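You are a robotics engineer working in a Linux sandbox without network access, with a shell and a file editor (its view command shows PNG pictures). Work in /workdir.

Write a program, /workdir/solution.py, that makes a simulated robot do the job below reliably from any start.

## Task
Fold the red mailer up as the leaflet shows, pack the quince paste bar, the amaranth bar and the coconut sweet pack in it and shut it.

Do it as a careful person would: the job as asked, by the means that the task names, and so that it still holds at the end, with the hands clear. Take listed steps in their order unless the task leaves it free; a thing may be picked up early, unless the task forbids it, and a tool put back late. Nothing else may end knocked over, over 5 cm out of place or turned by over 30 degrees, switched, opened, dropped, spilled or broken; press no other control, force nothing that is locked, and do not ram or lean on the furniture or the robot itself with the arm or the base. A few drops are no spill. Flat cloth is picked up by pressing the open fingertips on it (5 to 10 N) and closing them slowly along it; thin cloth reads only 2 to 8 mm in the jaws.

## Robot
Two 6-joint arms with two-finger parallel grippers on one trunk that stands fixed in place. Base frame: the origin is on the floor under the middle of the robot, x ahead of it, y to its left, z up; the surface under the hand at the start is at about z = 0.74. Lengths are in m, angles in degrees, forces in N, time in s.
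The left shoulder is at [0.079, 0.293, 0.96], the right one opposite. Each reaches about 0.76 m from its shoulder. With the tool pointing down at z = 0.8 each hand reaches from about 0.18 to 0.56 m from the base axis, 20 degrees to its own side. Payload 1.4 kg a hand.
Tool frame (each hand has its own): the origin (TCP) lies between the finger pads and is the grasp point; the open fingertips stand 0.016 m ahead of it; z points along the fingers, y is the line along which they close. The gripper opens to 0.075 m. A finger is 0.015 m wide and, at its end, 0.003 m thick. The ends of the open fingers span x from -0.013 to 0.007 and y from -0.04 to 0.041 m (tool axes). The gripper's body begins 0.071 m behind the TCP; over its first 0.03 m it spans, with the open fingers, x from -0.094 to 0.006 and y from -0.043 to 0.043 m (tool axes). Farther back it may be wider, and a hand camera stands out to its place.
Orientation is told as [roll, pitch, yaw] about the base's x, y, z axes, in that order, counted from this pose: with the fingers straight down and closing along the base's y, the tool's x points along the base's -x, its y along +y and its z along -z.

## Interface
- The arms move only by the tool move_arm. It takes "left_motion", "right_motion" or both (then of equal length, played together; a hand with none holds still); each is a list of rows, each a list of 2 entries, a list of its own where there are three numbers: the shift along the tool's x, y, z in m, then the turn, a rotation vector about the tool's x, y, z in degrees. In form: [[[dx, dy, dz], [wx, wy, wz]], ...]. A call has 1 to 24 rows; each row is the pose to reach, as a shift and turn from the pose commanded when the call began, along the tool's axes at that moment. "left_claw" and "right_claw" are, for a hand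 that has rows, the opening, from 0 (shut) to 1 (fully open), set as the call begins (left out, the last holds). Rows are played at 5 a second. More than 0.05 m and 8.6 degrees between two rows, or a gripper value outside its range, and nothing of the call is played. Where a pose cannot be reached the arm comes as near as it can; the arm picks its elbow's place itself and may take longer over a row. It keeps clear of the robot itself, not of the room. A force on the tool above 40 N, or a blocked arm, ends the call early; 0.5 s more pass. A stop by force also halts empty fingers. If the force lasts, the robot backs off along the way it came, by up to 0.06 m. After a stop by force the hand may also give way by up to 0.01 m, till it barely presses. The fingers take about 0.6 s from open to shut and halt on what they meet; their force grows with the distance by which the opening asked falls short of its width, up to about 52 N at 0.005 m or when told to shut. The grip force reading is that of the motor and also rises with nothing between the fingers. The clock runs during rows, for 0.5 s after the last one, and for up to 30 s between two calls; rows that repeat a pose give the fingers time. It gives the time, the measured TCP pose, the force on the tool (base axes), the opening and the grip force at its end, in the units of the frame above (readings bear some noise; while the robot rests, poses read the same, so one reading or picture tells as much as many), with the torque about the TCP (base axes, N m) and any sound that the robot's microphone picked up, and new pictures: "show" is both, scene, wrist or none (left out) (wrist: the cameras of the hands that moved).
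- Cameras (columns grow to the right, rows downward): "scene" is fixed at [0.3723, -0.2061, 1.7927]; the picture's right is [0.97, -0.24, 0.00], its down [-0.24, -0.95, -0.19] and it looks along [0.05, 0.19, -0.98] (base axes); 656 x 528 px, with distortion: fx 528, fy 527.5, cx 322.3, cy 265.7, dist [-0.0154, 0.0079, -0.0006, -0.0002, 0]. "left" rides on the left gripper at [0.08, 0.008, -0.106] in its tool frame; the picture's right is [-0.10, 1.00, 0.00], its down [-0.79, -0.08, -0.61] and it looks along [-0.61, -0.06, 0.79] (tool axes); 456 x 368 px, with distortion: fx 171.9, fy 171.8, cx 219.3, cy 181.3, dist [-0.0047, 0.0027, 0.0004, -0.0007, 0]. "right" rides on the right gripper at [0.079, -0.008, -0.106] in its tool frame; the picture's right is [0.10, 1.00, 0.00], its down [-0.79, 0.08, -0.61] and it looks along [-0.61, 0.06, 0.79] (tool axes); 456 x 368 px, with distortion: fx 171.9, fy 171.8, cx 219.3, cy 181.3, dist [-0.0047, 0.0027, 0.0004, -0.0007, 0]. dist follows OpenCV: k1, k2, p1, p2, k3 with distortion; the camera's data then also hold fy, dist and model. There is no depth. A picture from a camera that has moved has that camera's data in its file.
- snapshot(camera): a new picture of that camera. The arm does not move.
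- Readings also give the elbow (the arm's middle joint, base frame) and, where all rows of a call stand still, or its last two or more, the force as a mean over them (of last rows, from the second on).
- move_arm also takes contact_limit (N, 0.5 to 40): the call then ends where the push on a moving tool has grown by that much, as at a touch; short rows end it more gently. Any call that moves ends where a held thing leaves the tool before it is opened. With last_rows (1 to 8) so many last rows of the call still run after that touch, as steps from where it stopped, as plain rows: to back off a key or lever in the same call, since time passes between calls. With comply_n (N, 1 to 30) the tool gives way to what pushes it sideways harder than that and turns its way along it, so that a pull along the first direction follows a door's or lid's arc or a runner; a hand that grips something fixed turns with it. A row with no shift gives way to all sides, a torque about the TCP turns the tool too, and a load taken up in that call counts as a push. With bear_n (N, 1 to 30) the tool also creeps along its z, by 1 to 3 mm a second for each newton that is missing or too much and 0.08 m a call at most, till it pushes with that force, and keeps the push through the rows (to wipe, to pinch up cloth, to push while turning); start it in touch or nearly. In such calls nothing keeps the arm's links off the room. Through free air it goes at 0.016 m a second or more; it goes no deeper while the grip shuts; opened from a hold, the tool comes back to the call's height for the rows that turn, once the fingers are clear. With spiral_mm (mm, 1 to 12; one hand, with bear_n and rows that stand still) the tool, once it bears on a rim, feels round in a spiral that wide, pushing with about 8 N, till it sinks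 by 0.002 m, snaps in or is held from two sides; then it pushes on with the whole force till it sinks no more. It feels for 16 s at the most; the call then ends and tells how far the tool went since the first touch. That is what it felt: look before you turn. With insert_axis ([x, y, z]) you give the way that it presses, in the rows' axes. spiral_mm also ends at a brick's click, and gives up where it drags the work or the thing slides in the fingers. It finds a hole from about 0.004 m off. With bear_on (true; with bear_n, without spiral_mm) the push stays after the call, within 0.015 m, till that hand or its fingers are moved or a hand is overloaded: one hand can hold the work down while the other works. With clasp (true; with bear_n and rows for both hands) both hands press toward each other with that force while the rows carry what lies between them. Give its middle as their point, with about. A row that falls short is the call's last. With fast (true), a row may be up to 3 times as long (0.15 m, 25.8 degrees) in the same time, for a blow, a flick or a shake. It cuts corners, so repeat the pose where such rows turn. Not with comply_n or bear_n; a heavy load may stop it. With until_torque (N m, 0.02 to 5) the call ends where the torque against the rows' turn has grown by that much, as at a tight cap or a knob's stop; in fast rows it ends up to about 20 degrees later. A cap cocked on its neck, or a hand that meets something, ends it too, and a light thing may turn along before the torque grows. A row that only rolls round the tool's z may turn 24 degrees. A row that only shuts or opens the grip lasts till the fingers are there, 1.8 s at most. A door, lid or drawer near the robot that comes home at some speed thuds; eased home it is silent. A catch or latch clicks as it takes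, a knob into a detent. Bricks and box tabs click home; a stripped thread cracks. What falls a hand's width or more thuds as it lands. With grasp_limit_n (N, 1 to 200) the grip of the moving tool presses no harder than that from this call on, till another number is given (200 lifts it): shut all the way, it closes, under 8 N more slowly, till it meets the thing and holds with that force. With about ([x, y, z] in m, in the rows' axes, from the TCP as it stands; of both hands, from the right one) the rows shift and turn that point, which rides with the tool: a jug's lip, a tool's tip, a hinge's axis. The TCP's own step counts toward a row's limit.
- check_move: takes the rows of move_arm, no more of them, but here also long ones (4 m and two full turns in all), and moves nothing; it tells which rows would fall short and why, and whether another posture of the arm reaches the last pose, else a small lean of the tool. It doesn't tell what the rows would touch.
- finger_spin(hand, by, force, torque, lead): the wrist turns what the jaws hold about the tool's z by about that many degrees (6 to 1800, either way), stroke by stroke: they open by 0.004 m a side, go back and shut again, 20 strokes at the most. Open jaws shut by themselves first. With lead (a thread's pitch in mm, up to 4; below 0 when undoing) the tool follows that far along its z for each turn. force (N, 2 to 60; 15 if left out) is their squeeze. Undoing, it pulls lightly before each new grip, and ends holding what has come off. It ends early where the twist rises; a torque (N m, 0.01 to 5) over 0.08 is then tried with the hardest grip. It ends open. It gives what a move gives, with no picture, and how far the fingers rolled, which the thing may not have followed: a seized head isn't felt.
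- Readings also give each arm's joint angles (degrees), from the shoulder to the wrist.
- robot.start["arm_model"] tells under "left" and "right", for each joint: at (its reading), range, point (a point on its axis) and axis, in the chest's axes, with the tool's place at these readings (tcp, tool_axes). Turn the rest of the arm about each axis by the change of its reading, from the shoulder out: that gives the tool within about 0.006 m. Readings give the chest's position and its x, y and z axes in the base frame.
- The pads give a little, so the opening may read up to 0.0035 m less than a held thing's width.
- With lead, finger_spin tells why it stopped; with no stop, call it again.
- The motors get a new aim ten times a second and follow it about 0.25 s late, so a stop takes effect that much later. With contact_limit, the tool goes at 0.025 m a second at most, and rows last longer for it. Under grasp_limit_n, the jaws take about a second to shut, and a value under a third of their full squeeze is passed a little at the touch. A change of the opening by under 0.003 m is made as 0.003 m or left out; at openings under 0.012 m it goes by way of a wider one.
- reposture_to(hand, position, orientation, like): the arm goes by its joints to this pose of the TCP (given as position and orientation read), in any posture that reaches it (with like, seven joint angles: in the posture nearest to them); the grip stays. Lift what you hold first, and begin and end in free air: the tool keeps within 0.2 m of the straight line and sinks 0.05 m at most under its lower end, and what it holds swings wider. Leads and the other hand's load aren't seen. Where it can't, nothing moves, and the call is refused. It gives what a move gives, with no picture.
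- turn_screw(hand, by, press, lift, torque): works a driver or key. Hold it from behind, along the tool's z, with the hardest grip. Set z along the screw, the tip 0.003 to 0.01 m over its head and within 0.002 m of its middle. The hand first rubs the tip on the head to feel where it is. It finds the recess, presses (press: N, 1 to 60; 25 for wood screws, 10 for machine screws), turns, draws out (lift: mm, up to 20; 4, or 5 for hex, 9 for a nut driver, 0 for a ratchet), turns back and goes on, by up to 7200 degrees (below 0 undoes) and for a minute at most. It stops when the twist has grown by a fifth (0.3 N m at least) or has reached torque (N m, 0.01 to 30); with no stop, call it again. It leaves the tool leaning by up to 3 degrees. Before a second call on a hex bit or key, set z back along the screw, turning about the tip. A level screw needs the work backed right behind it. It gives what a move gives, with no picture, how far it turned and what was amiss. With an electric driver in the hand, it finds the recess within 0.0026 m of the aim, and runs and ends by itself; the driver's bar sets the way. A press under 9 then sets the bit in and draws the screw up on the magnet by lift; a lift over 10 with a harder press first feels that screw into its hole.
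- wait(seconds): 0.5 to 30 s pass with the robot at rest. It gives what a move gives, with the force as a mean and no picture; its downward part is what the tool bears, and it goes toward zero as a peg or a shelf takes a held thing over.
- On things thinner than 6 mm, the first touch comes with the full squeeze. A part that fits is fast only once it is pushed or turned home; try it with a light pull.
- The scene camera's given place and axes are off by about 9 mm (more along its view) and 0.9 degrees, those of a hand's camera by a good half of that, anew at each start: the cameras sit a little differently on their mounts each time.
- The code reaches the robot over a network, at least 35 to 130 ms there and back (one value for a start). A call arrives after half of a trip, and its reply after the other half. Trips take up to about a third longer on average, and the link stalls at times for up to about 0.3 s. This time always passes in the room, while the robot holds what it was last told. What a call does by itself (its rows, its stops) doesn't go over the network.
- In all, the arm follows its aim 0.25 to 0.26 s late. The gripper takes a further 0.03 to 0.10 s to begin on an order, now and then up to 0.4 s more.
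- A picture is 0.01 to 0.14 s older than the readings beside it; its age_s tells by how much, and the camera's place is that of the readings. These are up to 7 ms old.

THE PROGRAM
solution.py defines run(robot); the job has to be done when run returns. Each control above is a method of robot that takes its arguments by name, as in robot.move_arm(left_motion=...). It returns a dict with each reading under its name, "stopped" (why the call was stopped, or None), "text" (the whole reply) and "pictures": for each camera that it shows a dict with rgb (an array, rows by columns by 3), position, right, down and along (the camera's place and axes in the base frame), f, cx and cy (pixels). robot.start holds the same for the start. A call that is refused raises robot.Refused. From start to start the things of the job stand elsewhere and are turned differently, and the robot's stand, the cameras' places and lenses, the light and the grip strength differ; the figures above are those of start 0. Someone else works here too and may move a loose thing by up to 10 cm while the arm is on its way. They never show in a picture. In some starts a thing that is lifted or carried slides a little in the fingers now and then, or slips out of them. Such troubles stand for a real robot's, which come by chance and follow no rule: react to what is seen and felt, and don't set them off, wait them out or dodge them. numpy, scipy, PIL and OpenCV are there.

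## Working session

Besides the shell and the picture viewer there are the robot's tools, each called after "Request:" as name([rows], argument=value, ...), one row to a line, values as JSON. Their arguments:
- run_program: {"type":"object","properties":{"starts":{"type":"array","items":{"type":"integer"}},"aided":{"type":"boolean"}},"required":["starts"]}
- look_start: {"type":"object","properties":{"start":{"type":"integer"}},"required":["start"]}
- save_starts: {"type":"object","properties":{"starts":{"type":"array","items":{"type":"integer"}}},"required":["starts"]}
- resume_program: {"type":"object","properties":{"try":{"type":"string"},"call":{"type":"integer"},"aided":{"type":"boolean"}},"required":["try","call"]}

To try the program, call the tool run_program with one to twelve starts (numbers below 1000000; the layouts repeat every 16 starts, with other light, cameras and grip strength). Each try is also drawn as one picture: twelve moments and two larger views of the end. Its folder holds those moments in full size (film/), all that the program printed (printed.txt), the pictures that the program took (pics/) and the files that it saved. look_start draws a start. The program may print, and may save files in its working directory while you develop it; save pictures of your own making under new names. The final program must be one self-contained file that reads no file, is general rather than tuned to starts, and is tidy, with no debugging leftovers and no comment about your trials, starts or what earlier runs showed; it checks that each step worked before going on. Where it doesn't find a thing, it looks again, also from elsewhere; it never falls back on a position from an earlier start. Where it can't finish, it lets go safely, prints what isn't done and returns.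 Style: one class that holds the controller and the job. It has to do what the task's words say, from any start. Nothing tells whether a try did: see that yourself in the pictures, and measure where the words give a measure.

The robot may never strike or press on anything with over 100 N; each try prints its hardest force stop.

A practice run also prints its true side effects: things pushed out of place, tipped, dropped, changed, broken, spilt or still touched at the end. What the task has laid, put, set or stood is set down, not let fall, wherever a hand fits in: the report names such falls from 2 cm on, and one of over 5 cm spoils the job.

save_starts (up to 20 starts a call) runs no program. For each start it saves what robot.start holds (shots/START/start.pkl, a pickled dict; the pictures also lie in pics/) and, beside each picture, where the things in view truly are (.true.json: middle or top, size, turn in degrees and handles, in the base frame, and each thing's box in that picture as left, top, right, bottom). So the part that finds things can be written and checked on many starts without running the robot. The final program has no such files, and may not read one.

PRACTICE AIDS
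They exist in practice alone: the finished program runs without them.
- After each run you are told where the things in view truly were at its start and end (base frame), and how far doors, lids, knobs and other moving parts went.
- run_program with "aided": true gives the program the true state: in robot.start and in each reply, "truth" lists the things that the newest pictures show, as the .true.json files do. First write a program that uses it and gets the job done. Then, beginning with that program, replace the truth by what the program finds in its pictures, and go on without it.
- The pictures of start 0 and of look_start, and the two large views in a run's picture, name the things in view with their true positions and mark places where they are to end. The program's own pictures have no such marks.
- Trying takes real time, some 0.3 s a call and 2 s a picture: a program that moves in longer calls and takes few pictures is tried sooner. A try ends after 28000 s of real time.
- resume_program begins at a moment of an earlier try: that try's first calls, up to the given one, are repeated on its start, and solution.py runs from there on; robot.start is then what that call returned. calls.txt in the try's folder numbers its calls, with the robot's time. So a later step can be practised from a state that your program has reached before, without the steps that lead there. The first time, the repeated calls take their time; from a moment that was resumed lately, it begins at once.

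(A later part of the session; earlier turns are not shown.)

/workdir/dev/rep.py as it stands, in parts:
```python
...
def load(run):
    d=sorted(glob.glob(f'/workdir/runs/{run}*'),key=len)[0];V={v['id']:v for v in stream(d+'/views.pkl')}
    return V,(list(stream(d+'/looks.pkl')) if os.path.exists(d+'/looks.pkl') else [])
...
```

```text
truly, at the start (base frame, m): red mailer middle [0.586, 0.276, 0.741], turned 98.0 degrees; quince paste bar middle [0.411, 0.464, 0.75], turned -23.0 degrees; red mailer inside top [0.582, 0.275, 0.743], turned 98.0 degrees; amaranth bar middle [0.271, 0.369, 0.749], turned 6.0 degrees; coconut sweet pack middle [0.332, -0.074, 0.749], turned 175.0 degrees; red mailer tuck flap middle [0.331, 0.241, 0.741], turned to -0.0 degrees (shut 90.0, open 0.0); red mailer right lid wing middle [0.397, 0.36, 0.741], turned to 0.0 degrees (shut 90.0, open 0.0); red mailer lid middle [0.413, 0.253, 0.741], turned to -0.0 degrees (shut 90.0, open 0.0); red mailer left lid wing middle [0.426, 0.145, 0.741], turned to 0.0 degrees (shut 90.0, open 0.0); red mailer right back ear middle [0.484, 0.384, 0.741], turned to 0.0 degrees (shut 90.0, open 0.0); red mailer back wall middle [0.499, 0.264, 0.741], turned to -0.0 degrees (shut 90.0, open 0.0); red mailer left back ear middle [0.516, 0.144, 0.741], turned to 0.0 degrees (shut 90.0, open 0.0); red mailer right outer wall middle [0.569, 0.402, 0.741], turned to -0.0 degrees (shut 90.0, open 0.0); red mailer right wall top middle [0.565, 0.434, 0.741], turned to 0.0 degrees (shut 90.0, open 0.0); red mailer left inner wall middle [0.612, 0.086, 0.741], turned to 0.0 degrees (shut 90.0, open 0.0); red mailer right inner wall middle [0.56, 0.466, 0.741], turned to 0.0 degrees (shut 90.0, open 0.0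)
truly, at the end (base frame, m): red mailer left wall top middle [0.357, 0.093, 0.8], turned to 80.1 degrees (shut 90.0, open 0.0); red mailer right wall top middle [0.394, -0.094, 0.8], turned to 80.8 degrees (shut 90.0, open 0.0); red mailer left outer wall middle [0.356, 0.096, 0.771], turned to 89.6 degrees (shut 90.0, open 0.0); red mailer left inner wall middle [0.358, 0.089, 0.772], turned to 99.0 degrees (shut 90.0, open 0.0); red mailer left lid wing middle [0.359, 0.085, 0.776], turned to 89.9 degrees (shut 90.0, open 0.0); red mailer right outer wall middle [0.395, -0.097, 0.771], turned to 89.6 degrees (shut 90.0, open 0.0); red mailer right inner wall middle [0.394, -0.09, 0.772], turned to 98.4 degrees (shut 90.0, open 0.0); red mailer front wall middle [0.317, -0.012, 0.77], turned to 89.4 degrees (shut 90.0, open 0.0); red mailer lid middle [0.376, 0.0, 0.797], turned to 91.5 degrees (shut 90.0, open 0.0); red mailer tuck flap middle [0.32, -0.012, 0.769], turned to 88.1 degrees (shut 90.0, open 0.0); red mailer back wall middle [0.433, 0.011, 0.771], turned to 90.9 degrees (shut 90.0, open 0.0)
truly, parts that move: red mailer tuck flap turns from 90 (shut) to 0 (open) degrees: -0 at the start, -0 to 105.2 on the way, 88.1 at the end; red mailer right lid wing turns from 90 (shut) to 0 (open) degrees: 0 at the start, 0 to 172 on the way, 89.6 at the end; red mailer lid turns from 90 (shut) to 0 (open) degrees: -0 at the start, -27.9 to 91.5 on the way, 91.5 at the end; red mailer left lid wing turns from 90 (shut) to 0 (open) degrees: 0 at the start, 0 to 172 on the way, 89.9 at the end; red mailer right back ear turns from 90 (shut) to 0 (open) degrees: 0 at the start, -76.8 to 144.1 on the way, 89.5 at the end; red mailer back wall turns from 90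 (shut) to 0 (open) degrees: -0 at the start, -0 to 160.5 on the way, 90.9 at the end; red mailer left back ear turns from 90 (shut) to 0 (open) degrees: 0 at the start, -76.8 to 146.9 on the way, 89.5 at the end; red mailer right outer wall turns from 90 (shut) to 0 (open) degrees: -0 at the start, -0 to 90.4 on the way, 89.6 at the end
The mailer is folded, packed and shut.

start 107: the program ran to its end; ended at 701 s after 458 calls; force stops 0; side effects: none; picture: runs/110_start107/film.png
truly, at the start (base frame, m): red mailer middle [0.424, -0.03, 0.741], turned -101.0 degrees; quince paste bar middle [0.432, 0.287, 0.75], turned 87.0 degrees; red mailer inside top [0.428, -0.031, 0.743], turned -101.0 degrees; amaranth bar middle [0.572, 0.465, 0.749], turned -23.0 degrees; coconut sweet pack middle [0.549, -0.253, 0.749], turned 99.0 degrees; red mailer left front ear middle [0.361, 0.105, 0.741], turned to -0.0 degrees (shut 90.0, open 0.0); red mailer left wall top middle [0.454, 0.127, 0.741], turned to 0.0 degrees (shut 90.0, open 0.0); red mailer left inner wall middle [0.46, 0.158, 0.741], turned to 0.0 degrees (shut 90.0, open 0.0); red mailer left outer wall middle [0.448, 0.095, 0.741], turned to -0.0 degrees (shut 90.0, open 0.0); red mailer front wall middle [0.338, -0.013, 0.741], turned to 0.0 degrees (shut 90.0, open 0.0); red mailer right inner wall middle [0.388, -0.218, 0.741], turned to 0.0 degrees (shut 90.0, open 0.0); red mailer right wall top middle [0.394, -0.187, 0.741], turned to 0.0 degrees (shut 90.0, open 0.0); red mailer left back ear middle [0.532, 0.073, 0.741], turned to 0.0 degrees (shut 90.0, open 0.0); red mailer right outer wall middle [0.4, -0.155, 0.741], turned to -0.0 degrees (shut 90.0, open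 0.0); red mailer right front ear middle [0.316, -0.132, 0.741], turned to -0.0 degrees (shut 90.0, open 0.0); red mailer back wall middle [0.51, -0.046, 0.741], turned to -0.0 degrees (shut 90.0, open 0.0)
truly, at the end (base frame, m): red mailer left wall top middle [0.36, 0.096, 0.8], turned to 80.0 degrees (shut 90.0, open 0.0); red mailer right wall top middle [0.4, -0.09, 0.8], turned to 79.4 degrees (shut 90.0, open 0.0); red mailer left outer wall middle [0.359, 0.1, 0.771], turned to 89.6 degrees (shut 90.0, open 0.0); red mailer left inner wall middle [0.361, 0.093, 0.772], turned to 99.1 degrees (shut 90.0, open 0.0); red mailer left lid wing middle [0.362, 0.088, 0.776], turned to 90.3 degrees (shut 90.0, open 0.0); red mailer right outer wall middle [0.401, -0.093, 0.771], turned to 89.6 degrees (shut 90.0, open 0.0); red mailer right inner wall middle [0.4, -0.086, 0.772], turned to 99.7 degrees (shut 90.0, open 0.0); red mailer right lid wing middle [0.399, -0.081, 0.776], turned to 91.4 degrees (shut 90.0, open 0.0); red mailer front wall middle [0.322, -0.009, 0.77], turned to 89.6 degrees (shut 90.0, open 0.0); red mailer tuck flap middle [0.325, -0.009, 0.769], turned to 88.1 degrees (shut 90.0, open 0.0); red mailer lid middle [0.381, 0.004, 0.797], turned to 91.5 degrees (shut 90.0, open 0.0); red mailer back wall middle [0.437, 0.016, 0.771], turned to 90.8 degrees (shut 90.0, open 0.0)
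truly, parts that move: red mailer left front ear turns from 90 (shut) to 0 (open) degrees: -0 at the start, -10 to 143.2 on the way, 89.5 at the end; red mailer left wall top turns from 90 (shut) to 0 (open) degrees: 0 at the start, -0.2 to 99.6 on the way, 80 at the end; red mailer left inner wall turns from 90 (shut) to 0 (open) degrees: 0 at the start, 0 to 111.9 on the way, 99.1 at the end; red mailer left outer wall turns from 90 (shut) to 0 (open) degrees: -0 at the start, -0 to 90.4 on the way, 89.6 at the end; red mailer front wall turns from 90 (shut) to 0 (open) degrees: 0 at the start, 0 to 139.6 on the way, 89.6 at the end; red mailer right inner wall turns from 90 (shut) to 0 (open) degrees: 0 at the start, 0 to 110.1 on the way, 99.7 at the end; red mailer right wall top turns from 90 (shut) to 0 (open) degrees: 0 at the start, 0 to 96.4 on the way, 79.4 at the end; red mailer left back ear turns from 90 (shut) to 0 (open) degrees: 0 at the start, -77.9 to 146.5 on the way, 89.5 at the end
The mailer is folded, packed and shut.

start 108: the program ran to its end; ended at 711 s after 467 calls; force stops 0; side effects: none; picture: runs/110_start108/film.png
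truly, at the start (base frame, m): red mailer middle [0.386, 0.015, 0.741], turned -84.0 degrees; quince paste bar middle [0.333, 0.281, 0.75], turned -149.0 degrees; red mailer inside top [0.39, 0.016, 0.743], turned -84.0 degrees; amaranth bar middle [0.581, 0.278, 0.749], turned 22.0 degrees; coconut sweet pack middle [0.531, -0.208, 0.749], turned -17.0 degrees; red mailer right front ear middle [0.314, -0.115, 0.741], turned to -0.0 degrees (shut 90.0, open 0.0); red mailer right outer wall middle [0.401, -0.112, 0.741], turned to -0.0 degrees (shut 90.0, open 0.0); red mailer right wall top middle [0.404, -0.144, 0.741], turned to 0.0 degrees (shut 90.0, open 0.0); red mailer front wall middle [0.299, 0.005, 0.741], turned to 0.0 degrees (shut 90.0, open 0.0); red mailer right inner wall middle [0.408, -0.175, 0.741], turned to 0.0 degrees (shut 90.0, open 0.0); red mailer right back ear middle [0.486, -0.096, 0.741], turned to 0.0 degrees (shut 90.0, open 0.0); red mailer left front ear middle [0.287, 0.126, 0.741], turned to -0.0 degrees (shut 90.0, open 0.0); red mailer left wall top middle [0.369, 0.174, 0.741], turned to 0.0 degrees (shut 90.0, open 0.0); red mailer left inner wall middle [0.365, 0.206, 0.741], turned to 0.0 degrees (shut 90.0, open 0.0); red mailer left outer wall middle [0.372, 0.142, 0.741], turned to -0.0 degrees (shut 90.0, open 0.0); red mailer back wall middle [0.474, 0.025, 0.741], turned to -0.0 degrees (shut 90.0, open 0.0)
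truly, at the end (base frame, m): red mailer left wall top middle [0.355, 0.094, 0.8], turned to 81.5 degrees (shut 90.0, open 0.0); red mailer right wall top middle [0.394, -0.093, 0.8], turned to 81.1 degrees (shut 90.0, open 0.0); red mailer left outer wall middle [0.354, 0.097, 0.771], turned to 89.6 degrees (shut 90.0, open 0.0); red mailer left lid wing middle [0.357, 0.086, 0.776], turned to 90.2 degrees (shut 90.0, open 0.0); red mailer left inner wall middle [0.356, 0.09, 0.772], turned to 97.7 degrees (shut 90.0, open 0.0); red mailer right outer wall middle [0.395, -0.096, 0.771], turned to 89.6 degrees (shut 90.0, open 0.0); red mailer right lid wing middle [0.393, -0.084, 0.776], turned to 90.8 degrees (shut 90.0, open 0.0); red mailer right inner wall middle [0.394, -0.089, 0.772], turned to 98.1 degrees (shut 90.0, open 0.0); red mailer lid middle [0.376, 0.001, 0.797], turned to 91.5 degrees (shut 90.0, open 0.0); red mailer front wall middle [0.317, -0.012, 0.77], turned to 89.7 degrees (shut 90.0, open 0.0); red mailer tuck flap middle [0.32, -0.011, 0.769], turned to 88.0 degrees (shut 90.0, open 0.0); red mailer back wall middle [0.432, 0.013, 0.771], turned to 90.7 degrees (shut 90.0, open 0.0)
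truly, parts that move: red mailer right front ear turns from 90 (shut) to 0 (open) degrees: -0 at the start, -14.6 to 141.4 on the way, 89.5 at the end; red mailer right outer wall turns from 90 (shut) to 0 (open) degrees: -0 at the start, -0 to 90.4 on the way, 89.6 at the end; red mailer right wall top turns from 90 (shut) to 0 (open) degrees: 0 at the start, 0 to 96.8 on the way, 81.1 at the end; red mailer front wall turns from 90 (shut) to 0 (open) degrees: 0 at the start, 0 to 141.8 on the way, 89.7 at the end; red mailer right inner wall turns from 90 (shut) to 0 (open) degrees: 0 at the start, 0 to 109.3 on the way, 98.1 at the end; red mailer right back ear turns from 90 (shut) to 0 (open) degrees: 0 at the start, -78.6 to 144.8 on the way, 89.5 at the end; red mailer left front ear turns from 90 (shut) to 0 (open) degrees: -0 at the start, -14.6 to 146.6 on the way, 89.5 at the end; red mailer left wall top turns from 90 (shut) to 0 (open) degrees: 0 at the start, -0.1 to 99.5 on the way, 81.5 at the end
The mailer is folded, packed and shut.

start 109: the program ran to its end; ended at 717 s after 480 calls; force stops 0; side effects: none; picture: runs/110_start109/film.png
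truly, at the start (base frame, m): red mailer middle [0.547, 0.09, 0.741], turned 95.0 degrees; quince paste bar middle [0.352, 0.322, 0.75], turned 163.0 degrees; red mailer inside top [0.543, 0.09, 0.743], turned 95.0 degrees; amaranth bar middle [0.446, 0.421, 0.749], turned -103.0 degrees; coconut sweet pack middle [0.452, -0.249, 0.749], turned -139.0 degrees; red mailer right lid wing middle [0.363, 0.184, 0.741], turned to 0.0 degrees (shut 90.0, open 0.0); red mailer tuck flap middle [0.29, 0.069, 0.741], turned to -0.0 degrees (shut 90.0, open 0.0); red mailer left lid wing middle [0.38, -0.032, 0.741], turned to 0.0 degrees (shut 90.0, open 0.0); red mailer right back ear middle [0.45, 0.204, 0.741], turned to 0.0 degrees (shut 90.0, open 0.0); red mailer lid middle [0.373, 0.076, 0.741], turned to -0.0 degrees (shut 90.0, open 0.0); red mailer left back ear middle [0.47, -0.038, 0.741], turned to 0.0 degrees (shut 90.0, open 0.0); red mailer right inner wall middle [0.531, 0.281, 0.741], turned to 0.0 degrees (shut 90.0, open 0.0); red mailer back wall middle [0.459, 0.083, 0.741], turned to -0.0 degrees (shut 90.0, open 0.0); red mailer right wall top middle [0.533, 0.249, 0.741], turned to 0.0 degrees (shut 90.0, open 0.0); red mailer right outer wall middle [0.536, 0.217, 0.741], turned to -0.0 degrees (shut 90.0, open 0.0); red mailer left outer wall middle [0.557, -0.037, 0.741], turned to -0.0 degrees (shut 90.0, open 0.0)
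truly, at the end (base frame, m): red mailer left wall top middle [0.361, 0.098, 0.8], turned to 80.9 degrees (shut 90.0, open 0.0); red mailer left outer wall middle [0.361, 0.101, 0.771], turned to 89.6 degrees (shut 90.0, open 0.0); red mailer right wall top middle [0.402, -0.088, 0.8], turned to 83.0 degrees (shut 90.0, open 0.0); red mailer left inner wall middle [0.362, 0.094, 0.772], turned to 98.3 degrees (shut 90.0, open 0.0); red mailer left lid wing middle [0.364, 0.09, 0.776], turned to 90.7 degrees (shut 90.0, open 0.0); red mailer right outer wall middle [0.403, -0.091, 0.771], turned to 89.6 degrees (shut 90.0, open 0.0); red mailer right inner wall middle [0.402, -0.084, 0.772], turned to 96.2 degrees (shut 90.0, open 0.0); red mailer lid middle [0.383, 0.005, 0.797], turned to 91.5 degrees (shut 90.0, open 0.0); red mailer front wall middle [0.324, -0.008, 0.77], turned to 89.5 degrees (shut 90.0, open 0.0); red mailer tuck flap middle [0.327, -0.007, 0.769], turned to 88.0 degrees (shut 90.0, open 0.0); red mailer back wall middle [0.439, 0.018, 0.771], turned to 90.8 degrees (shut 90.0, open 0.0)
truly, parts that move: red mailer right lid wing turns from 90 (shut) to 0 (open) degrees: 0 at the start, 0 to 172 on the way, 90.2 at the end; red mailer tuck flap turns from 90 (shut) to 0 (open) degrees: -0 at the start, -0.6 to 104.2 on the way, 88 at the end; red mailer left lid wing turns from 90 (shut) to 0 (open) degrees: 0 at the start, 0 to 172 on the way, 90.7 at the end; red mailer right back ear turns from 90 (shut) to 0 (open) degrees: 0 at the start, -77.4 to 143.5 on the way, 89.5 at the end; red mailer lid turns from 90 (shut) to 0 (open) degrees: -0 at the start, -30.2 to 91.5 on the way, 91.5 at the end; red mailer left back ear turns from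 90 (shut) to 0 (open) degrees: 0 at the start, -77.4 to 146.4 on the way, 89.5 at the end; red mailer right inner wall turns from 90 (shut) to 0 (open) degrees: 0 at the start, 0 to 103 on the way, 96.2 at the end; red mailer back wall turns from 90 (shut) to 0 (open) degrees: -0 at the start, -0 to 160.7 on the way, 90.8 at the end
The mailer is folded, packed and shut.

start 110: the program ran to its end; ended at 724 s after 456 calls; force stops 0; side effects: none; picture: runs/110_start110/film.png
truly, at the start (base frame, m): red mailer middle [0.401, -0.012, 0.741], turned -72.0 degrees; quince paste bar middle [0.595, 0.246, 0.75], turned 73.0 degrees; red mailer inside top [0.405, -0.011, 0.743], turned -72.0 degrees; amaranth bar middle [0.341, 0.29, 0.749], turned -31.0 degrees; coconut sweet pack middle [0.502, -0.324, 0.749], turned -31.0 degrees; red mailer left inner wall middle [0.341, 0.17, 0.741], turned to 0.0 degrees (shut 90.0, open 0.0); red mailer left wall top middle [0.351, 0.139, 0.741], turned to 0.0 degrees (shut 90.0, open 0.0); red mailer right front ear middle [0.356, -0.154, 0.741], turned to -0.0 degrees (shut 90.0, open 0.0); red mailer left outer wall middle [0.361, 0.109, 0.741], turned to -0.0 degrees (shut 90.0, open 0.0); red mailer front wall middle [0.318, -0.04, 0.741], turned to 0.0 degrees (shut 90.0, open 0.0); red mailer left back ear middle [0.446, 0.13, 0.741], turned to 0.0 degrees (shut 90.0, open 0.0); red mailer left front ear middle [0.281, 0.076, 0.741], turned to -0.0 degrees (shut 90.0, open 0.0); red mailer right outer wall middle [0.441, -0.134, 0.741], turned to -0.0 degrees (shut 90.0, open 0.0); red mailer right wall top middle [0.451, -0.164, 0.741], turned to 0.0 degrees (shut 90.0, open 0.0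); red mailer right inner wall middle [0.461, -0.195, 0.741], turned to 0.0 degrees (shut 90.0, open 0.0); red mailer left lid wing middle [0.534, 0.145, 0.741], turned to 0.0 degrees (shut 90.0, open 0.0)
truly, at the end (base frame, m): red mailer left wall top middle [0.359, 0.097, 0.8], turned to 80.5 degrees (shut 90.0, open 0.0); red mailer left outer wall middle [0.358, 0.1, 0.771], turned to 89.6 degrees (shut 90.0, open 0.0); red mailer right wall top middle [0.401, -0.089, 0.8], turned to 82.0 degrees (shut 90.0, open 0.0); red mailer left inner wall middle [0.36, 0.093, 0.772], turned to 98.7 degrees (shut 90.0, open 0.0); red mailer left lid wing middle [0.361, 0.088, 0.776], turned to 91.1 degrees (shut 90.0, open 0.0); red mailer right outer wall middle [0.402, -0.092, 0.771], turned to 89.6 degrees (shut 90.0, open 0.0); red mailer right lid wing middle [0.399, -0.081, 0.776], turned to 90.8 degrees (shut 90.0, open 0.0); red mailer right inner wall middle [0.4, -0.085, 0.772], turned to 97.2 degrees (shut 90.0, open 0.0); red mailer lid middle [0.381, 0.004, 0.797], turned to 91.4 degrees (shut 90.0, open 0.0); red mailer front wall middle [0.322, -0.009, 0.77], turned to 89.4 degrees (shut 90.0, open 0.0); red mailer tuck flap middle [0.325, -0.009, 0.769], turned to 88.1 degrees (shut 90.0, open 0.0); red mailer back wall middle [0.437, 0.017, 0.771], turned to 90.9 degrees (shut 90.0, open 0.0)
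truly, parts that move: red mailer left inner wall turns from 90 (shut) to 0 (open) degrees: 0 at the start, -0.1 to 109.6 on the way, 98.7 at the end; red mailer left wall top turns from 90 (shut) to 0 (open) degrees: 0 at the start, -0.2 to 99.6 on the way, 80.5 at the end; red mailer right front ear turns from 90 (shut) to 0 (open) degrees: -0 at the start, -18.3 to 144.7 on the way, 89.5 at the end; red mailer left outer wall turns from 90 (shut) to 0 (open) degrees: -0 at the start, -0 to 90.4 on the way, 89.6 at the end; red mailer front wall turns from 90 (shut) to 0 (open) degrees: 0 at the start, 0 to 142.9 on the way, 89.4 at the end; red mailer left back ear turns from 90 (shut) to 0 (open) degrees: 0 at the start, -78.8 to 142.1 on the way, 89.5 at the end; red mailer left front ear turns from 90 (shut) to 0 (open) degrees: -0 at the start, -18.3 to 144.7 on the way, 89.5 at the end; red mailer right outer wall turns from 90 (shut) to 0 (open) degrees: -0 at the start, -0 to 90.4 on the way, 89.6 at the end
The mailer is folded, packed and shut.

start 111: the program ran to its end; ended at 697 s after 469 calls; force stops 0; side effects: none; picture: runs/110_start111/film.png
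truly, at the start (base frame, m): red mailer middle [0.441, -0.004, 0.741], turned -87.0 degrees; quince paste bar middle [0.324, 0.201, 0.75], turned 129.0 degrees; red mailer inside top [0.445, -0.004, 0.743], turned -87.0 degrees; amaranth bar middle [0.493, 0.351, 0.749], turned -5.0 degrees; coconut sweet pack middle [0.405, -0.345, 0.749], turned -13.0 degrees; red mailer right front ear middle [0.36, -0.13, 0.741], turned to -0.0 degrees (shut 90.0, open 0.0); red mailer front wall middle [0.353, -0.009, 0.741], turned to 0.0 degrees (shut 90.0, open 0.0); red mailer right outer wall middle [0.447, -0.131, 0.741], turned to -0.0 degrees (shut 90.0, open 0.0); red mailer right wall top middle [0.449, -0.164, 0.741], turned to 0.0 degrees (shut 90.0, open 0.0); red mailer right inner wall middle [0.451, -0.196, 0.741], turned to 0.0 degrees (shut 90.0, open 0.0); red mailer left front ear middle [0.348, 0.112, 0.741], turned to -0.0 degrees (shut 90.0, open 0.0); red mailer left outer wall middle [0.434, 0.123, 0.741], turned to -0.0 degrees (shut 90.0, open 0.0); red mailer left wall top middle [0.432, 0.156, 0.741], turned to 0.0 degrees (shut 90.0, open 0.0); red mailer left inner wall middle [0.431, 0.187, 0.741], turned to 0.0 degrees (shut 90.0, open 0.0); red mailer right back ear middle [0.533, -0.12, 0.741], turned to 0.0 degrees (shut 90.0, open 0.0); red mailer back wall middle [0.529, 0.0, 0.741], turned to -0.0 degrees (shut 90.0, open 0.0)
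truly, at the end (base frame, m): red mailer left wall top middle [0.359, 0.094, 0.8], turned to 80.6 degrees (shut 90.0, open 0.0); red mailer right wall top middle [0.401, -0.092, 0.8], turned to 81.1 degrees (shut 90.0, open 0.0); red mailer left outer wall middle [0.358, 0.097, 0.771], turned to 89.6 degrees (shut 90.0, open 0.0); red mailer left inner wall middle [0.36, 0.09, 0.772], turned to 98.6 degrees (shut 90.0, open 0.0); red mailer left lid wing middle [0.361, 0.086, 0.776], turned to 90.2 degrees (shut 90.0, open 0.0); red mailer right outer wall middle [0.402, -0.095, 0.771], turned to 89.6 degrees (shut 90.0, open 0.0); red mailer right inner wall middle [0.401, -0.088, 0.772], turned to 98.1 degrees (shut 90.0, open 0.0); red mailer front wall middle [0.323, -0.012, 0.77], turned to 89.5 degrees (shut 90.0, open 0.0); red mailer tuck flap middle [0.326, -0.012, 0.769], turned to 88.0 degrees (shut 90.0, open 0.0); red mailer lid middle [0.381, 0.001, 0.797], turned to 91.5 degrees (shut 90.0, open 0.0); red mailer back wall middle [0.437, 0.014, 0.771], turned to 90.8 degrees (shut 90.0, open 0.0)
truly, parts that move: red mailer right front ear turns from 90 (shut) to 0 (open) degrees: -0 at the start, -9.9 to 138.9 on the way, 89.5 at the end; red mailer front wall turns from 90 (shut) to 0 (open) degrees: 0 at the start, 0 to 139.5 on the way, 89.5 at the end; red mailer right outer wall turns from 90 (shut) to 0 (open) degrees: -0 at the start, -0 to 90.4 on the way, 89.6 at the end; red mailer right wall top turns from 90 (shut) to 0 (open) degrees: 0 at the start, 0 to 98.4 on the way, 81.1 at the end; red mailer right inner wall turns from 90 (shut) to 0 (open) degrees: 0 at the start, 0 to 109.5 on the way, 98.1 at the end; red mailer left front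 ear turns from 90 (shut) to 0 (open) degrees: -0 at the start, -9.9 to 143.8 on the way, 89.5 at the end; red mailer left outer wall turns from 90 (shut) to 0 (open) degrees: -0 at the start, -0 to 90.5 on the way, 89.6 at the end; red mailer left wall top turns from 90 (shut) to 0 (open) degrees: 0 at the start, 0 to 99.5 on the way, 80.6 at the end
The mailer is folded, packed and shut.

start 112: the program ran to its end; ended at 688 s after 463 calls; force stops 0; side effects: none; picture: runs/110_start112/film.png
truly, at the start (base frame, m): red mailer middle [0.472, -0.105, 0.741], turned 144.0 degrees; quince paste bar middle [0.359, 0.245, 0.75], turned 42.0 degrees; red mailer inside top [0.47, -0.108, 0.743], turned 144.0 degrees; amaranth bar middle [0.494, 0.198, 0.749], turned 178.0 degrees; coconut sweet pack middle [0.661, -0.349, 0.749], turned -10.0 degrees; red mailer lid middle [0.371, -0.247, 0.741], turned to -0.0 degrees (shut 90.0, open 0.0); red mailer back wall middle [0.421, -0.177, 0.741], turned to -0.0 degrees (shut 90.0, open 0.0); red mailer right lid wing middle [0.282, -0.184, 0.741], turned to 0.0 degrees (shut 90.0, open 0.0); red mailer tuck flap middle [0.322, -0.314, 0.741], turned to -0.0 degrees (shut 90.0, open 0.0); red mailer right back ear middle [0.324, -0.105, 0.741], turned to 0.0 degrees (shut 90.0, open 0.0); red mailer left lid wing middle [0.458, -0.311, 0.741], turned to 0.0 degrees (shut 90.0, open 0.0); red mailer left back ear middle [0.52, -0.246, 0.741], turned to 0.0 degrees (shut 90.0, open 0.0); red mailer right inner wall middle [0.317, 0.007, 0.741], turned to 0.0 degrees (shut 90.0, open 0.0); red mailer right wall top middle [0.343, -0.012, 0.741], turned to 0.0 degrees (shut 90.0, open 0.0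); red mailer right outer wall middle [0.369, -0.031, 0.741], turned to -0.0 degrees (shut 90.0, open 0.0); red mailer right front ear middle [0.425, 0.036, 0.741], turned to -0.0 degrees (shut 90.0, open 0.0)
truly, at the end (base frame, m): red mailer left wall top middle [0.359, 0.091, 0.8], turned to 81.5 degrees (shut 90.0, open 0.0); red mailer right wall top middle [0.398, -0.095, 0.8], turned to 80.9 degrees (shut 90.0, open 0.0); red mailer left outer wall middle [0.358, 0.094, 0.771], turned to 89.6 degrees (shut 90.0, open 0.0); red mailer left inner wall middle [0.36, 0.087, 0.772], turned to 97.7 degrees (shut 90.0, open 0.0); red mailer left lid wing middle [0.361, 0.083, 0.776], turned to 90.4 degrees (shut 90.0, open 0.0); red mailer right outer wall middle [0.398, -0.099, 0.771], turned to 89.6 degrees (shut 90.0, open 0.0); red mailer right inner wall middle [0.397, -0.092, 0.772], turned to 98.3 degrees (shut 90.0, open 0.0); red mailer front wall middle [0.32, -0.014, 0.77], turned to 89.5 degrees (shut 90.0, open 0.0); red mailer tuck flap middle [0.323, -0.013, 0.769], turned to 88.1 degrees (shut 90.0, open 0.0); red mailer lid middle [0.379, -0.002, 0.797], turned to 91.4 degrees (shut 90.0, open 0.0); red mailer back wall middle [0.436, 0.01, 0.771], turned to 90.9 degrees (shut 90.0, open 0.0)
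truly, parts that move: red mailer lid turns from 90 (shut) to 0 (open) degrees: -0 at the start, -30.7 to 91.4 on the way, 91.4 at the end; red mailer back wall turns from 90 (shut) to 0 (open) degrees: -0 at the start, -0 to 161 on the way, 90.9 at the end; red mailer right lid wing turns from 90 (shut) to 0 (open) degrees: 0 at the start, 0 to 172 on the way, 90.6 at the end; red mailer tuck flap turns from 90 (shut) to 0 (open) degrees: -0 at the start, -4.2 to 104.6 on the way, 88.1 at the end; red mailer right back ear turns from 90 (shut) to 0 (open) degrees: 0 at the start, -78.4 to 144 on the way, 89.5 at the end; red mailer left lid wing turns from 90 (shut) to 0 (open) degrees: 0 at the start, 0 to 172 on the way, 90.4 at the end; red mailer left back ear turns from 90 (shut) to 0 (open) degrees: 0 at the start, -78.4 to 144.3 on the way, 89.5 at the end; red mailer right inner wall turns from 90 (shut) to 0 (open) degrees: 0 at the start, 0 to 104.2 on the way, 98.3 at the end
The mailer is folded, packed and shut.

start 113: the program ran to its end; ended at 646 s after 439 calls; force stops 0; side effects: none; picture: runs/110_start113/film.png
truly, at the start (base frame, m): red mailer middle [0.465, -0.091, 0.741], turned 28.0 degrees; quince paste bar middle [0.363, 0.269, 0.75], turned -73.0 degrees; red mailer inside top [0.464, -0.088, 0.743], turned 28.0 degrees; amaranth bar middle [0.551, 0.308, 0.749], turned 145.0 degrees; coconut sweet pack middle [0.444, -0.336, 0.749], turned 18.0 degrees; red mailer tuck flap middle [0.346, 0.136, 0.741], turned to -0.0 degrees (shut 90.0, open 0.0); red mailer left wall top middle [0.324, -0.166, 0.741], turned to 0.0 degrees (shut 90.0, open 0.0); red mailer left outer wall middle [0.352, -0.151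, 0.741], turned to -0.0 degrees (shut 90.0, open 0.0); red mailer left back ear middle [0.318, -0.071, 0.741], turned to 0.0 degrees (shut 90.0, open 0.0); red mailer left inner wall middle [0.296, -0.18, 0.741], turned to 0.0 degrees (shut 90.0, open 0.0); red mailer lid middle [0.384, 0.063, 0.741], turned to -0.0 degrees (shut 90.0, open 0.0); red mailer left lid wing middle [0.288, 0.014, 0.741], turned to 0.0 degrees (shut 90.0, open 0.0); red mailer left front ear middle [0.399, -0.224, 0.741], turned to -0.0 degrees (shut 90.0, open 0.0); red mailer back wall middle [0.424, -0.013, 0.741], turned to -0.0 degrees (shut 90.0, open 0.0); red mailer right lid wing middle [0.48, 0.115, 0.741], turned to 0.0 degrees (shut 90.0, open 0.0); red mailer front wall middle [0.506, -0.169, 0.741], turned to 0.0 degrees (shut 90.0, open 0.0)
truly, at the end (base frame, m): red mailer left wall top middle [0.356, 0.091, 0.8], turned to 82.1 degrees (shut 90.0, open 0.0); red mailer right wall top middle [0.395, -0.095, 0.8], turned to 80.0 degrees (shut 90.0, open 0.0); red mailer left outer wall middle [0.355, 0.094, 0.771], turned to 89.6 degrees (shut 90.0, open 0.0); red mailer left lid wing middle [0.358, 0.083, 0.776], turned to 90.1 degrees (shut 90.0, open 0.0); red mailer left inner wall middle [0.357, 0.087, 0.772], turned to 97.1 degrees (shut 90.0, open 0.0); red mailer right outer wall middle [0.396, -0.098, 0.771], turned to 89.6 degrees (shut 90.0, open 0.0); red mailer right lid wing middle [0.394, -0.087, 0.776], turned to 90.1 degrees (shut 90.0, open 0.0); red mailer right inner wall middle [0.394, -0.091, 0.772], turned to 99.2 degrees (shut 90.0, open 0.0); red mailer front wall middle [0.317, -0.014, 0.77], turned to 89.6 degrees (shut 90.0, open 0.0);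 red mailer tuck flap middle [0.32, -0.013, 0.769], turned to 88.0 degrees (shut 90.0, open 0.0); red mailer lid middle [0.376, -0.002, 0.797], turned to 91.5 degrees (shut 90.0, open 0.0); red mailer back wall middle [0.433, 0.01, 0.771], turned to 90.8 degrees (shut 90.0, open 0.0)
truly, parts that move: red mailer tuck flap turns from 90 (shut) to 0 (open) degrees: -0 at the start, -0.7 to 108.5 on the way, 88 at the end; red mailer left wall top turns from 90 (shut) to 0 (open) degrees: 0 at the start, 0 to 99.5 on the way, 82.1 at the end; red mailer left outer wall turns from 90 (shut) to 0 (open) degrees: -0 at the start, -0 to 90.4 on the way, 89.6 at the end; red mailer left back ear turns from 90 (shut) to 0 (open) degrees: 0 at the start, -78.1 to 143.4 on the way, 89.5 at the end; red mailer left inner wall turns from 90 (shut) to 0 (open) degrees: 0 at the start, 0 to 105.5 on the way, 97.1 at the end; red mailer lid turns from 90 (shut) to 0 (open) degrees: -0 at the start, -26.5 to 91.5 on the way, 91.5 at the end; red mailer left lid wing turns from 90 (shut) to 0 (open) degrees: 0 at the start, 0 to 172 on the way, 90.1 at the end; red mailer left front ear turns from 90 (shut) to 0 (open) degrees: -0 at the start, -7.9 to 145.5 on the way, 89.5 at the end
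The mailer is folded, packed and shut.

start 114: the program ran to its end; ended at 758 s after 515 calls; force stops 0; side effects: none; picture: runs/110_start114/film.png
truly, at the start (base frame, m): red mailer middle [0.446, -0.118, 0.741], turned -89.0 degrees; quince paste bar middle [0.678, 0.136, 0.75], turned -60.0 degrees; red mailer inside top [0.45, -0.118, 0.743], turned -89.0 degrees; amaranth bar middle [0.52, 0.244, 0.749], turned 161.0 degrees; coconut sweet pack middle [0.603, -0.348, 0.749], turned -165.0 degrees; red mailer front wall middle [0.358, -0.119, 0.741], turned to 0.0 degrees (shut 90.0, open 0.0); red mailer right front ear middle [0.361, -0.24, 0.741], turned to -0.0 degrees (shut 90.0, open 0.0); red mailer right outer wall middle [0.447, -0.246, 0.741], turned to -0.0 degrees (shut 90.0, open 0.0); red mailer right wall top middle [0.448, -0.278, 0.741], turned to 0.0 degrees (shut 90.0, open 0.0); red mailer right inner wall middle [0.448, -0.31, 0.741], turned to 0.0 degrees (shut 90.0, open 0.0); red mailer left front ear middle [0.358, 0.002, 0.741], turned to -0.0 degrees (shut 90.0, open 0.0); red mailer back wall middle [0.534, -0.117, 0.741], turned to -0.0 degrees (shut 90.0, open 0.0); red mailer right back ear middle [0.534, -0.238, 0.741], turned to 0.0 degrees (shut 90.0, open 0.0); red mailer left outer wall middle [0.445, 0.009, 0.741], turned to -0.0 degrees (shut 90.0, open 0.0); red mailer left wall top middle [0.444, 0.041, 0.741], turned to 0.0 degrees (shut 90.0, open 0.0); red mailer left back ear middle [0.531, 0.004, 0.741], turned to 0.0 degrees (shut 90.0, open 0.0)
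truly, at the end (base frame, m): red mailer left wall top middle [0.369, 0.093, 0.8], turned to 81.5 degrees (shut 90.0, open 0.0); red mailer right wall top middle [0.408, -0.094, 0.8], turned to 80.6 degrees (shut 90.0, open 0.0); red mailer left outer wall middle [0.368, 0.096, 0.771], turned to 89.6 degrees (shut 90.0, open 0.0); red mailer left lid wing middle [0.371, 0.085, 0.776], turned to 89.7 degrees (shut 90.0, open 0.0); red mailer left inner wall middle [0.37, 0.089, 0.772], turned to 97.7 degrees (shut 90.0, open 0.0); red mailer right outer wall middle [0.409, -0.097, 0.771], turned to 89.6 degrees (shut 90.0, open 0.0); red mailer right inner wall middle [0.407, -0.09, 0.772], turned to 98.6 degrees (shut 90.0, open 0.0); red mailer front wall middle [0.331, -0.013, 0.77], turned to 89.5 degrees (shut 90.0, open 0.0); red mailer tuck flap middle [0.334, -0.012, 0.769], turned to 88.0 degrees (shut 90.0, open 0.0); red mailer lid middle [0.389, 0.0, 0.797], turned to 91.5 degrees (shut 90.0, open 0.0); red mailer back wall middle [0.446, 0.012, 0.771], turned to 90.8 degrees (shut 90.0, open 0.0)
truly, parts that move: red mailer front wall turns from 90 (shut) to 0 (open) degrees: 0 at the start, 0 to 138.4 on the way, 89.5 at the end; red mailer right front ear turns from 90 (shut) to 0 (open) degrees: -0 at the start, -7.7 to 144.8 on the way, 89.5 at the end; red mailer right outer wall turns from 90 (shut) to 0 (open) degrees: -0 at the start, -0.5 to 90.5 on the way, 89.6 at the end; red mailer right wall top turns from 90 (shut) to 0 (open) degrees: 0 at the start, 0 to 94.2 on the way, 80.6 at the end; red mailer right inner wall turns from 90 (shut) to 0 (open) degrees: 0 at the start, 0 to 111.5 on the way, 98.6 at the end; red mailer left front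 ear turns from 90 (shut) to 0 (open) degrees: -0 at the start, -7.7 to 146.2 on the way, 89.5 at the end; red mailer back wall turns from 90 (shut) to 0 (open) degrees: -0 at the start, -0.1 to 161 on the way, 90.8 at the end; red mailer right back ear turns from 90 (shut) to 0 (open) degrees: 0 at the start, -78.5 to 141.1 on the way, 89.5 at the end
The mailer is folded, packed and shut.
```

```bash
cd /workdir; cmp solution.py dev/solution_109.py && echo "solution.py is the tested file"; ls runs | tail -3; ls runs/110_start103; ls runs/110_start103/film; ls runs/110_start103/pics | grep -c png; ls runs/110_start103/pics | grep png | tail -42 | tr '\n' ' '; tail -5 runs/110_start103/calls.txt | cut -c1-200; for d in runs/110_*; do echo "$d: $(tr '\n' ' ' < $d/printed.txt)"; done
```

```text
solution.py is the tested file
110_start112
110_start113
110_start114
calls.txt
film
film.png
pics
printed.txt
solution.py
00_0s.png
01_47s.png
02_87s.png
03_124s.png
04_177s.png
05_264s.png
06_331s.png
07_417s.png
08_470s.png
09_526s.png
10_609s.png
11_684s.png
157
385_right.png 387_left.png 388_right.png 398_scene.png 399_left.png 400_right.png 402_left.png 403_right.png 412_scene.png 413_left.png 414_right.png 416_left.png 417_right.png 427_scene.png 428_left.png 429_right.png 431_left.png 432_right.png 440_scene.png 441_left.png 442_right.png 444_left.png 445_right.png 457_scene.png 458_left.png 459_right.png 461_left.png 462_right.png 475_left.png 476_right.png 478_scene.png 479_left.png 480_right.png 482_left.png 483_right.png 490_left.png 491_right.png 493_scene.png 494_left.png 495_right.png 497_left.png 498_right.png 458 678.4 s snapshot
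459 681.0 s move_arm
460 681.1 s snapshot
461 681.2 s snapshot
462 683.8 s move_arm
runs/110_start103: While trying to start the flaps: the left hand was stopped on its way. The mailer is folded, packed and shut. 
runs/110_start104: The mailer is folded, packed and shut. 
runs/110_start105: The mailer is folded, packed and shut. 
runs/110_start106: The mailer is folded, packed and shut. 
runs/110_start107: The mailer is folded, packed and shut. 
runs/110_start108: The mailer is folded, packed and shut. 
runs/110_start109: The mailer is folded, packed and shut. 
runs/110_start110: The mailer is folded, packed and shut. 
runs/110_start111: The mailer is folded, packed and shut. 
runs/110_start112: The mailer is folded, packed and shut. 
runs/110_start113: The mailer is folded, packed and shut. 
runs/110_start114: The mailer is folded, packed and shut. 
```

```bash
cd /workdir; python - <<'E'
import glob,cv2,json,numpy as np
tiles=[]
for d in sorted(glob.glob('runs/110_start*')):
    S=sorted(glob.glob(d+'/pics/*_scene.png'))
    def crop(f):
        im=cv2.imread(f);j=json.load(open(f[:-4]+'.json')) if glob.glob(f[:-4]+'.json') else None
        r,g,b=[im[...,k].astype(float) for k in (2,1,0)]
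        m=((g<.42*r)&(b<g*1.15)&(r>50)).astype(np.float32)
        m=cv2.blur(m,(61,61));m[:130]=0;m[430:]=0;m[:,:200]=0;m[:,480:]=0
        y,x=np.unravel_index(m.argmax(),m.shape)
        return im,(x,y)
    end,(x,y)=crop(S[-1]);before=cv2.imread(S[-4])
    t=np.hstack([cv2.resize(i[y-70:y+70,x-70:x+70],(230,230),interpolation=cv2.INTER_CUBIC) for i in (before,end)])
    cv2.putText(t,d[-3:],(4,18),0,.6,(255,255,255),2);tiles.append(t)
cv2.imwrite('check110.png',np.vstack([np.hstack(tiles[i:i+3]) for i in range(0,12,3)]))
E
```

```text
(no output)
```

View /workdir/check110.png

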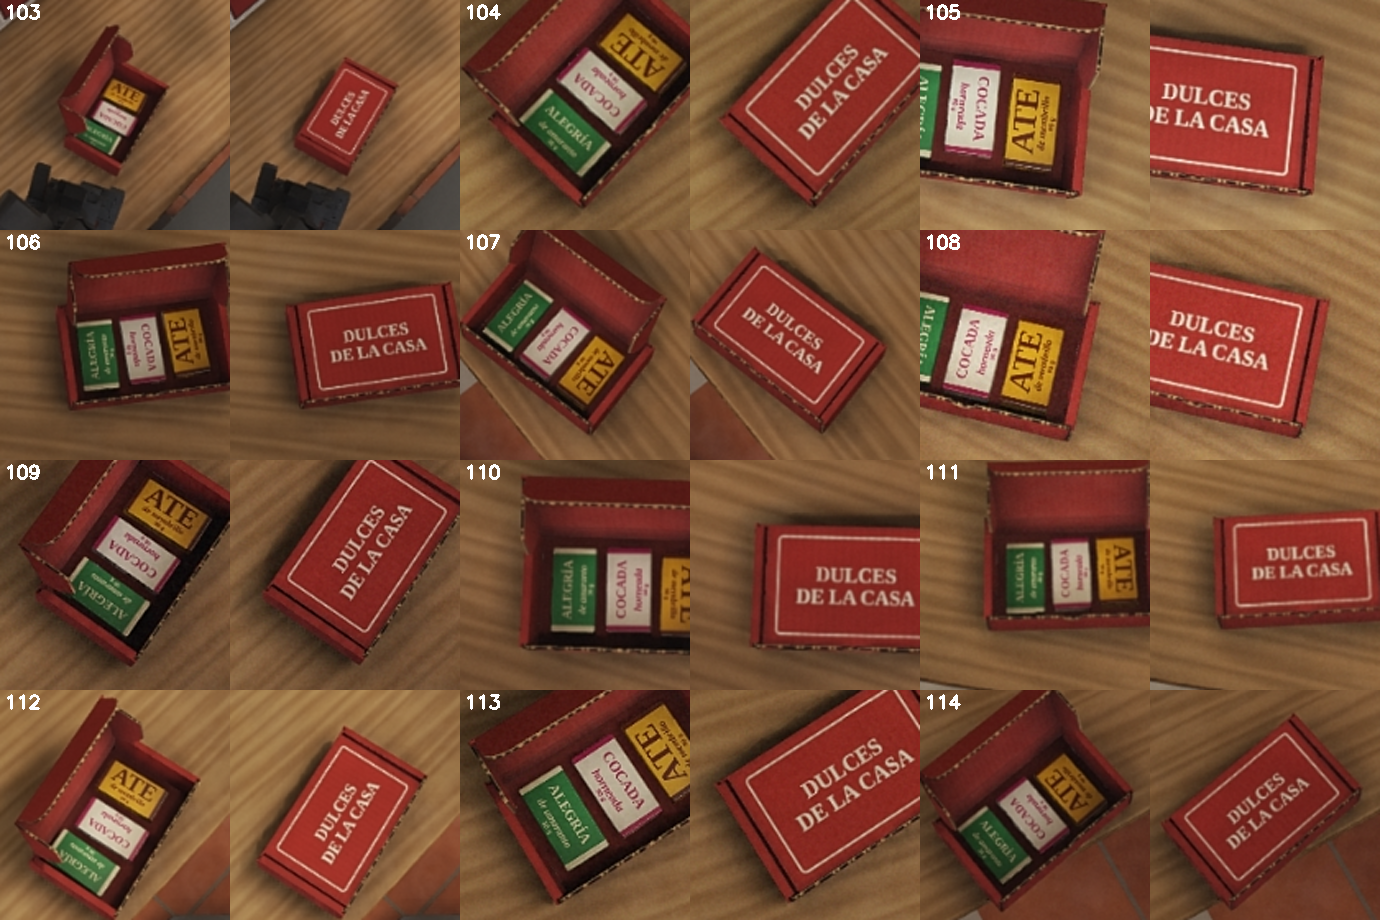

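```bash
cd /workdir; cmp solution.py dev/solution_109.py && echo same
```

```text
same
```

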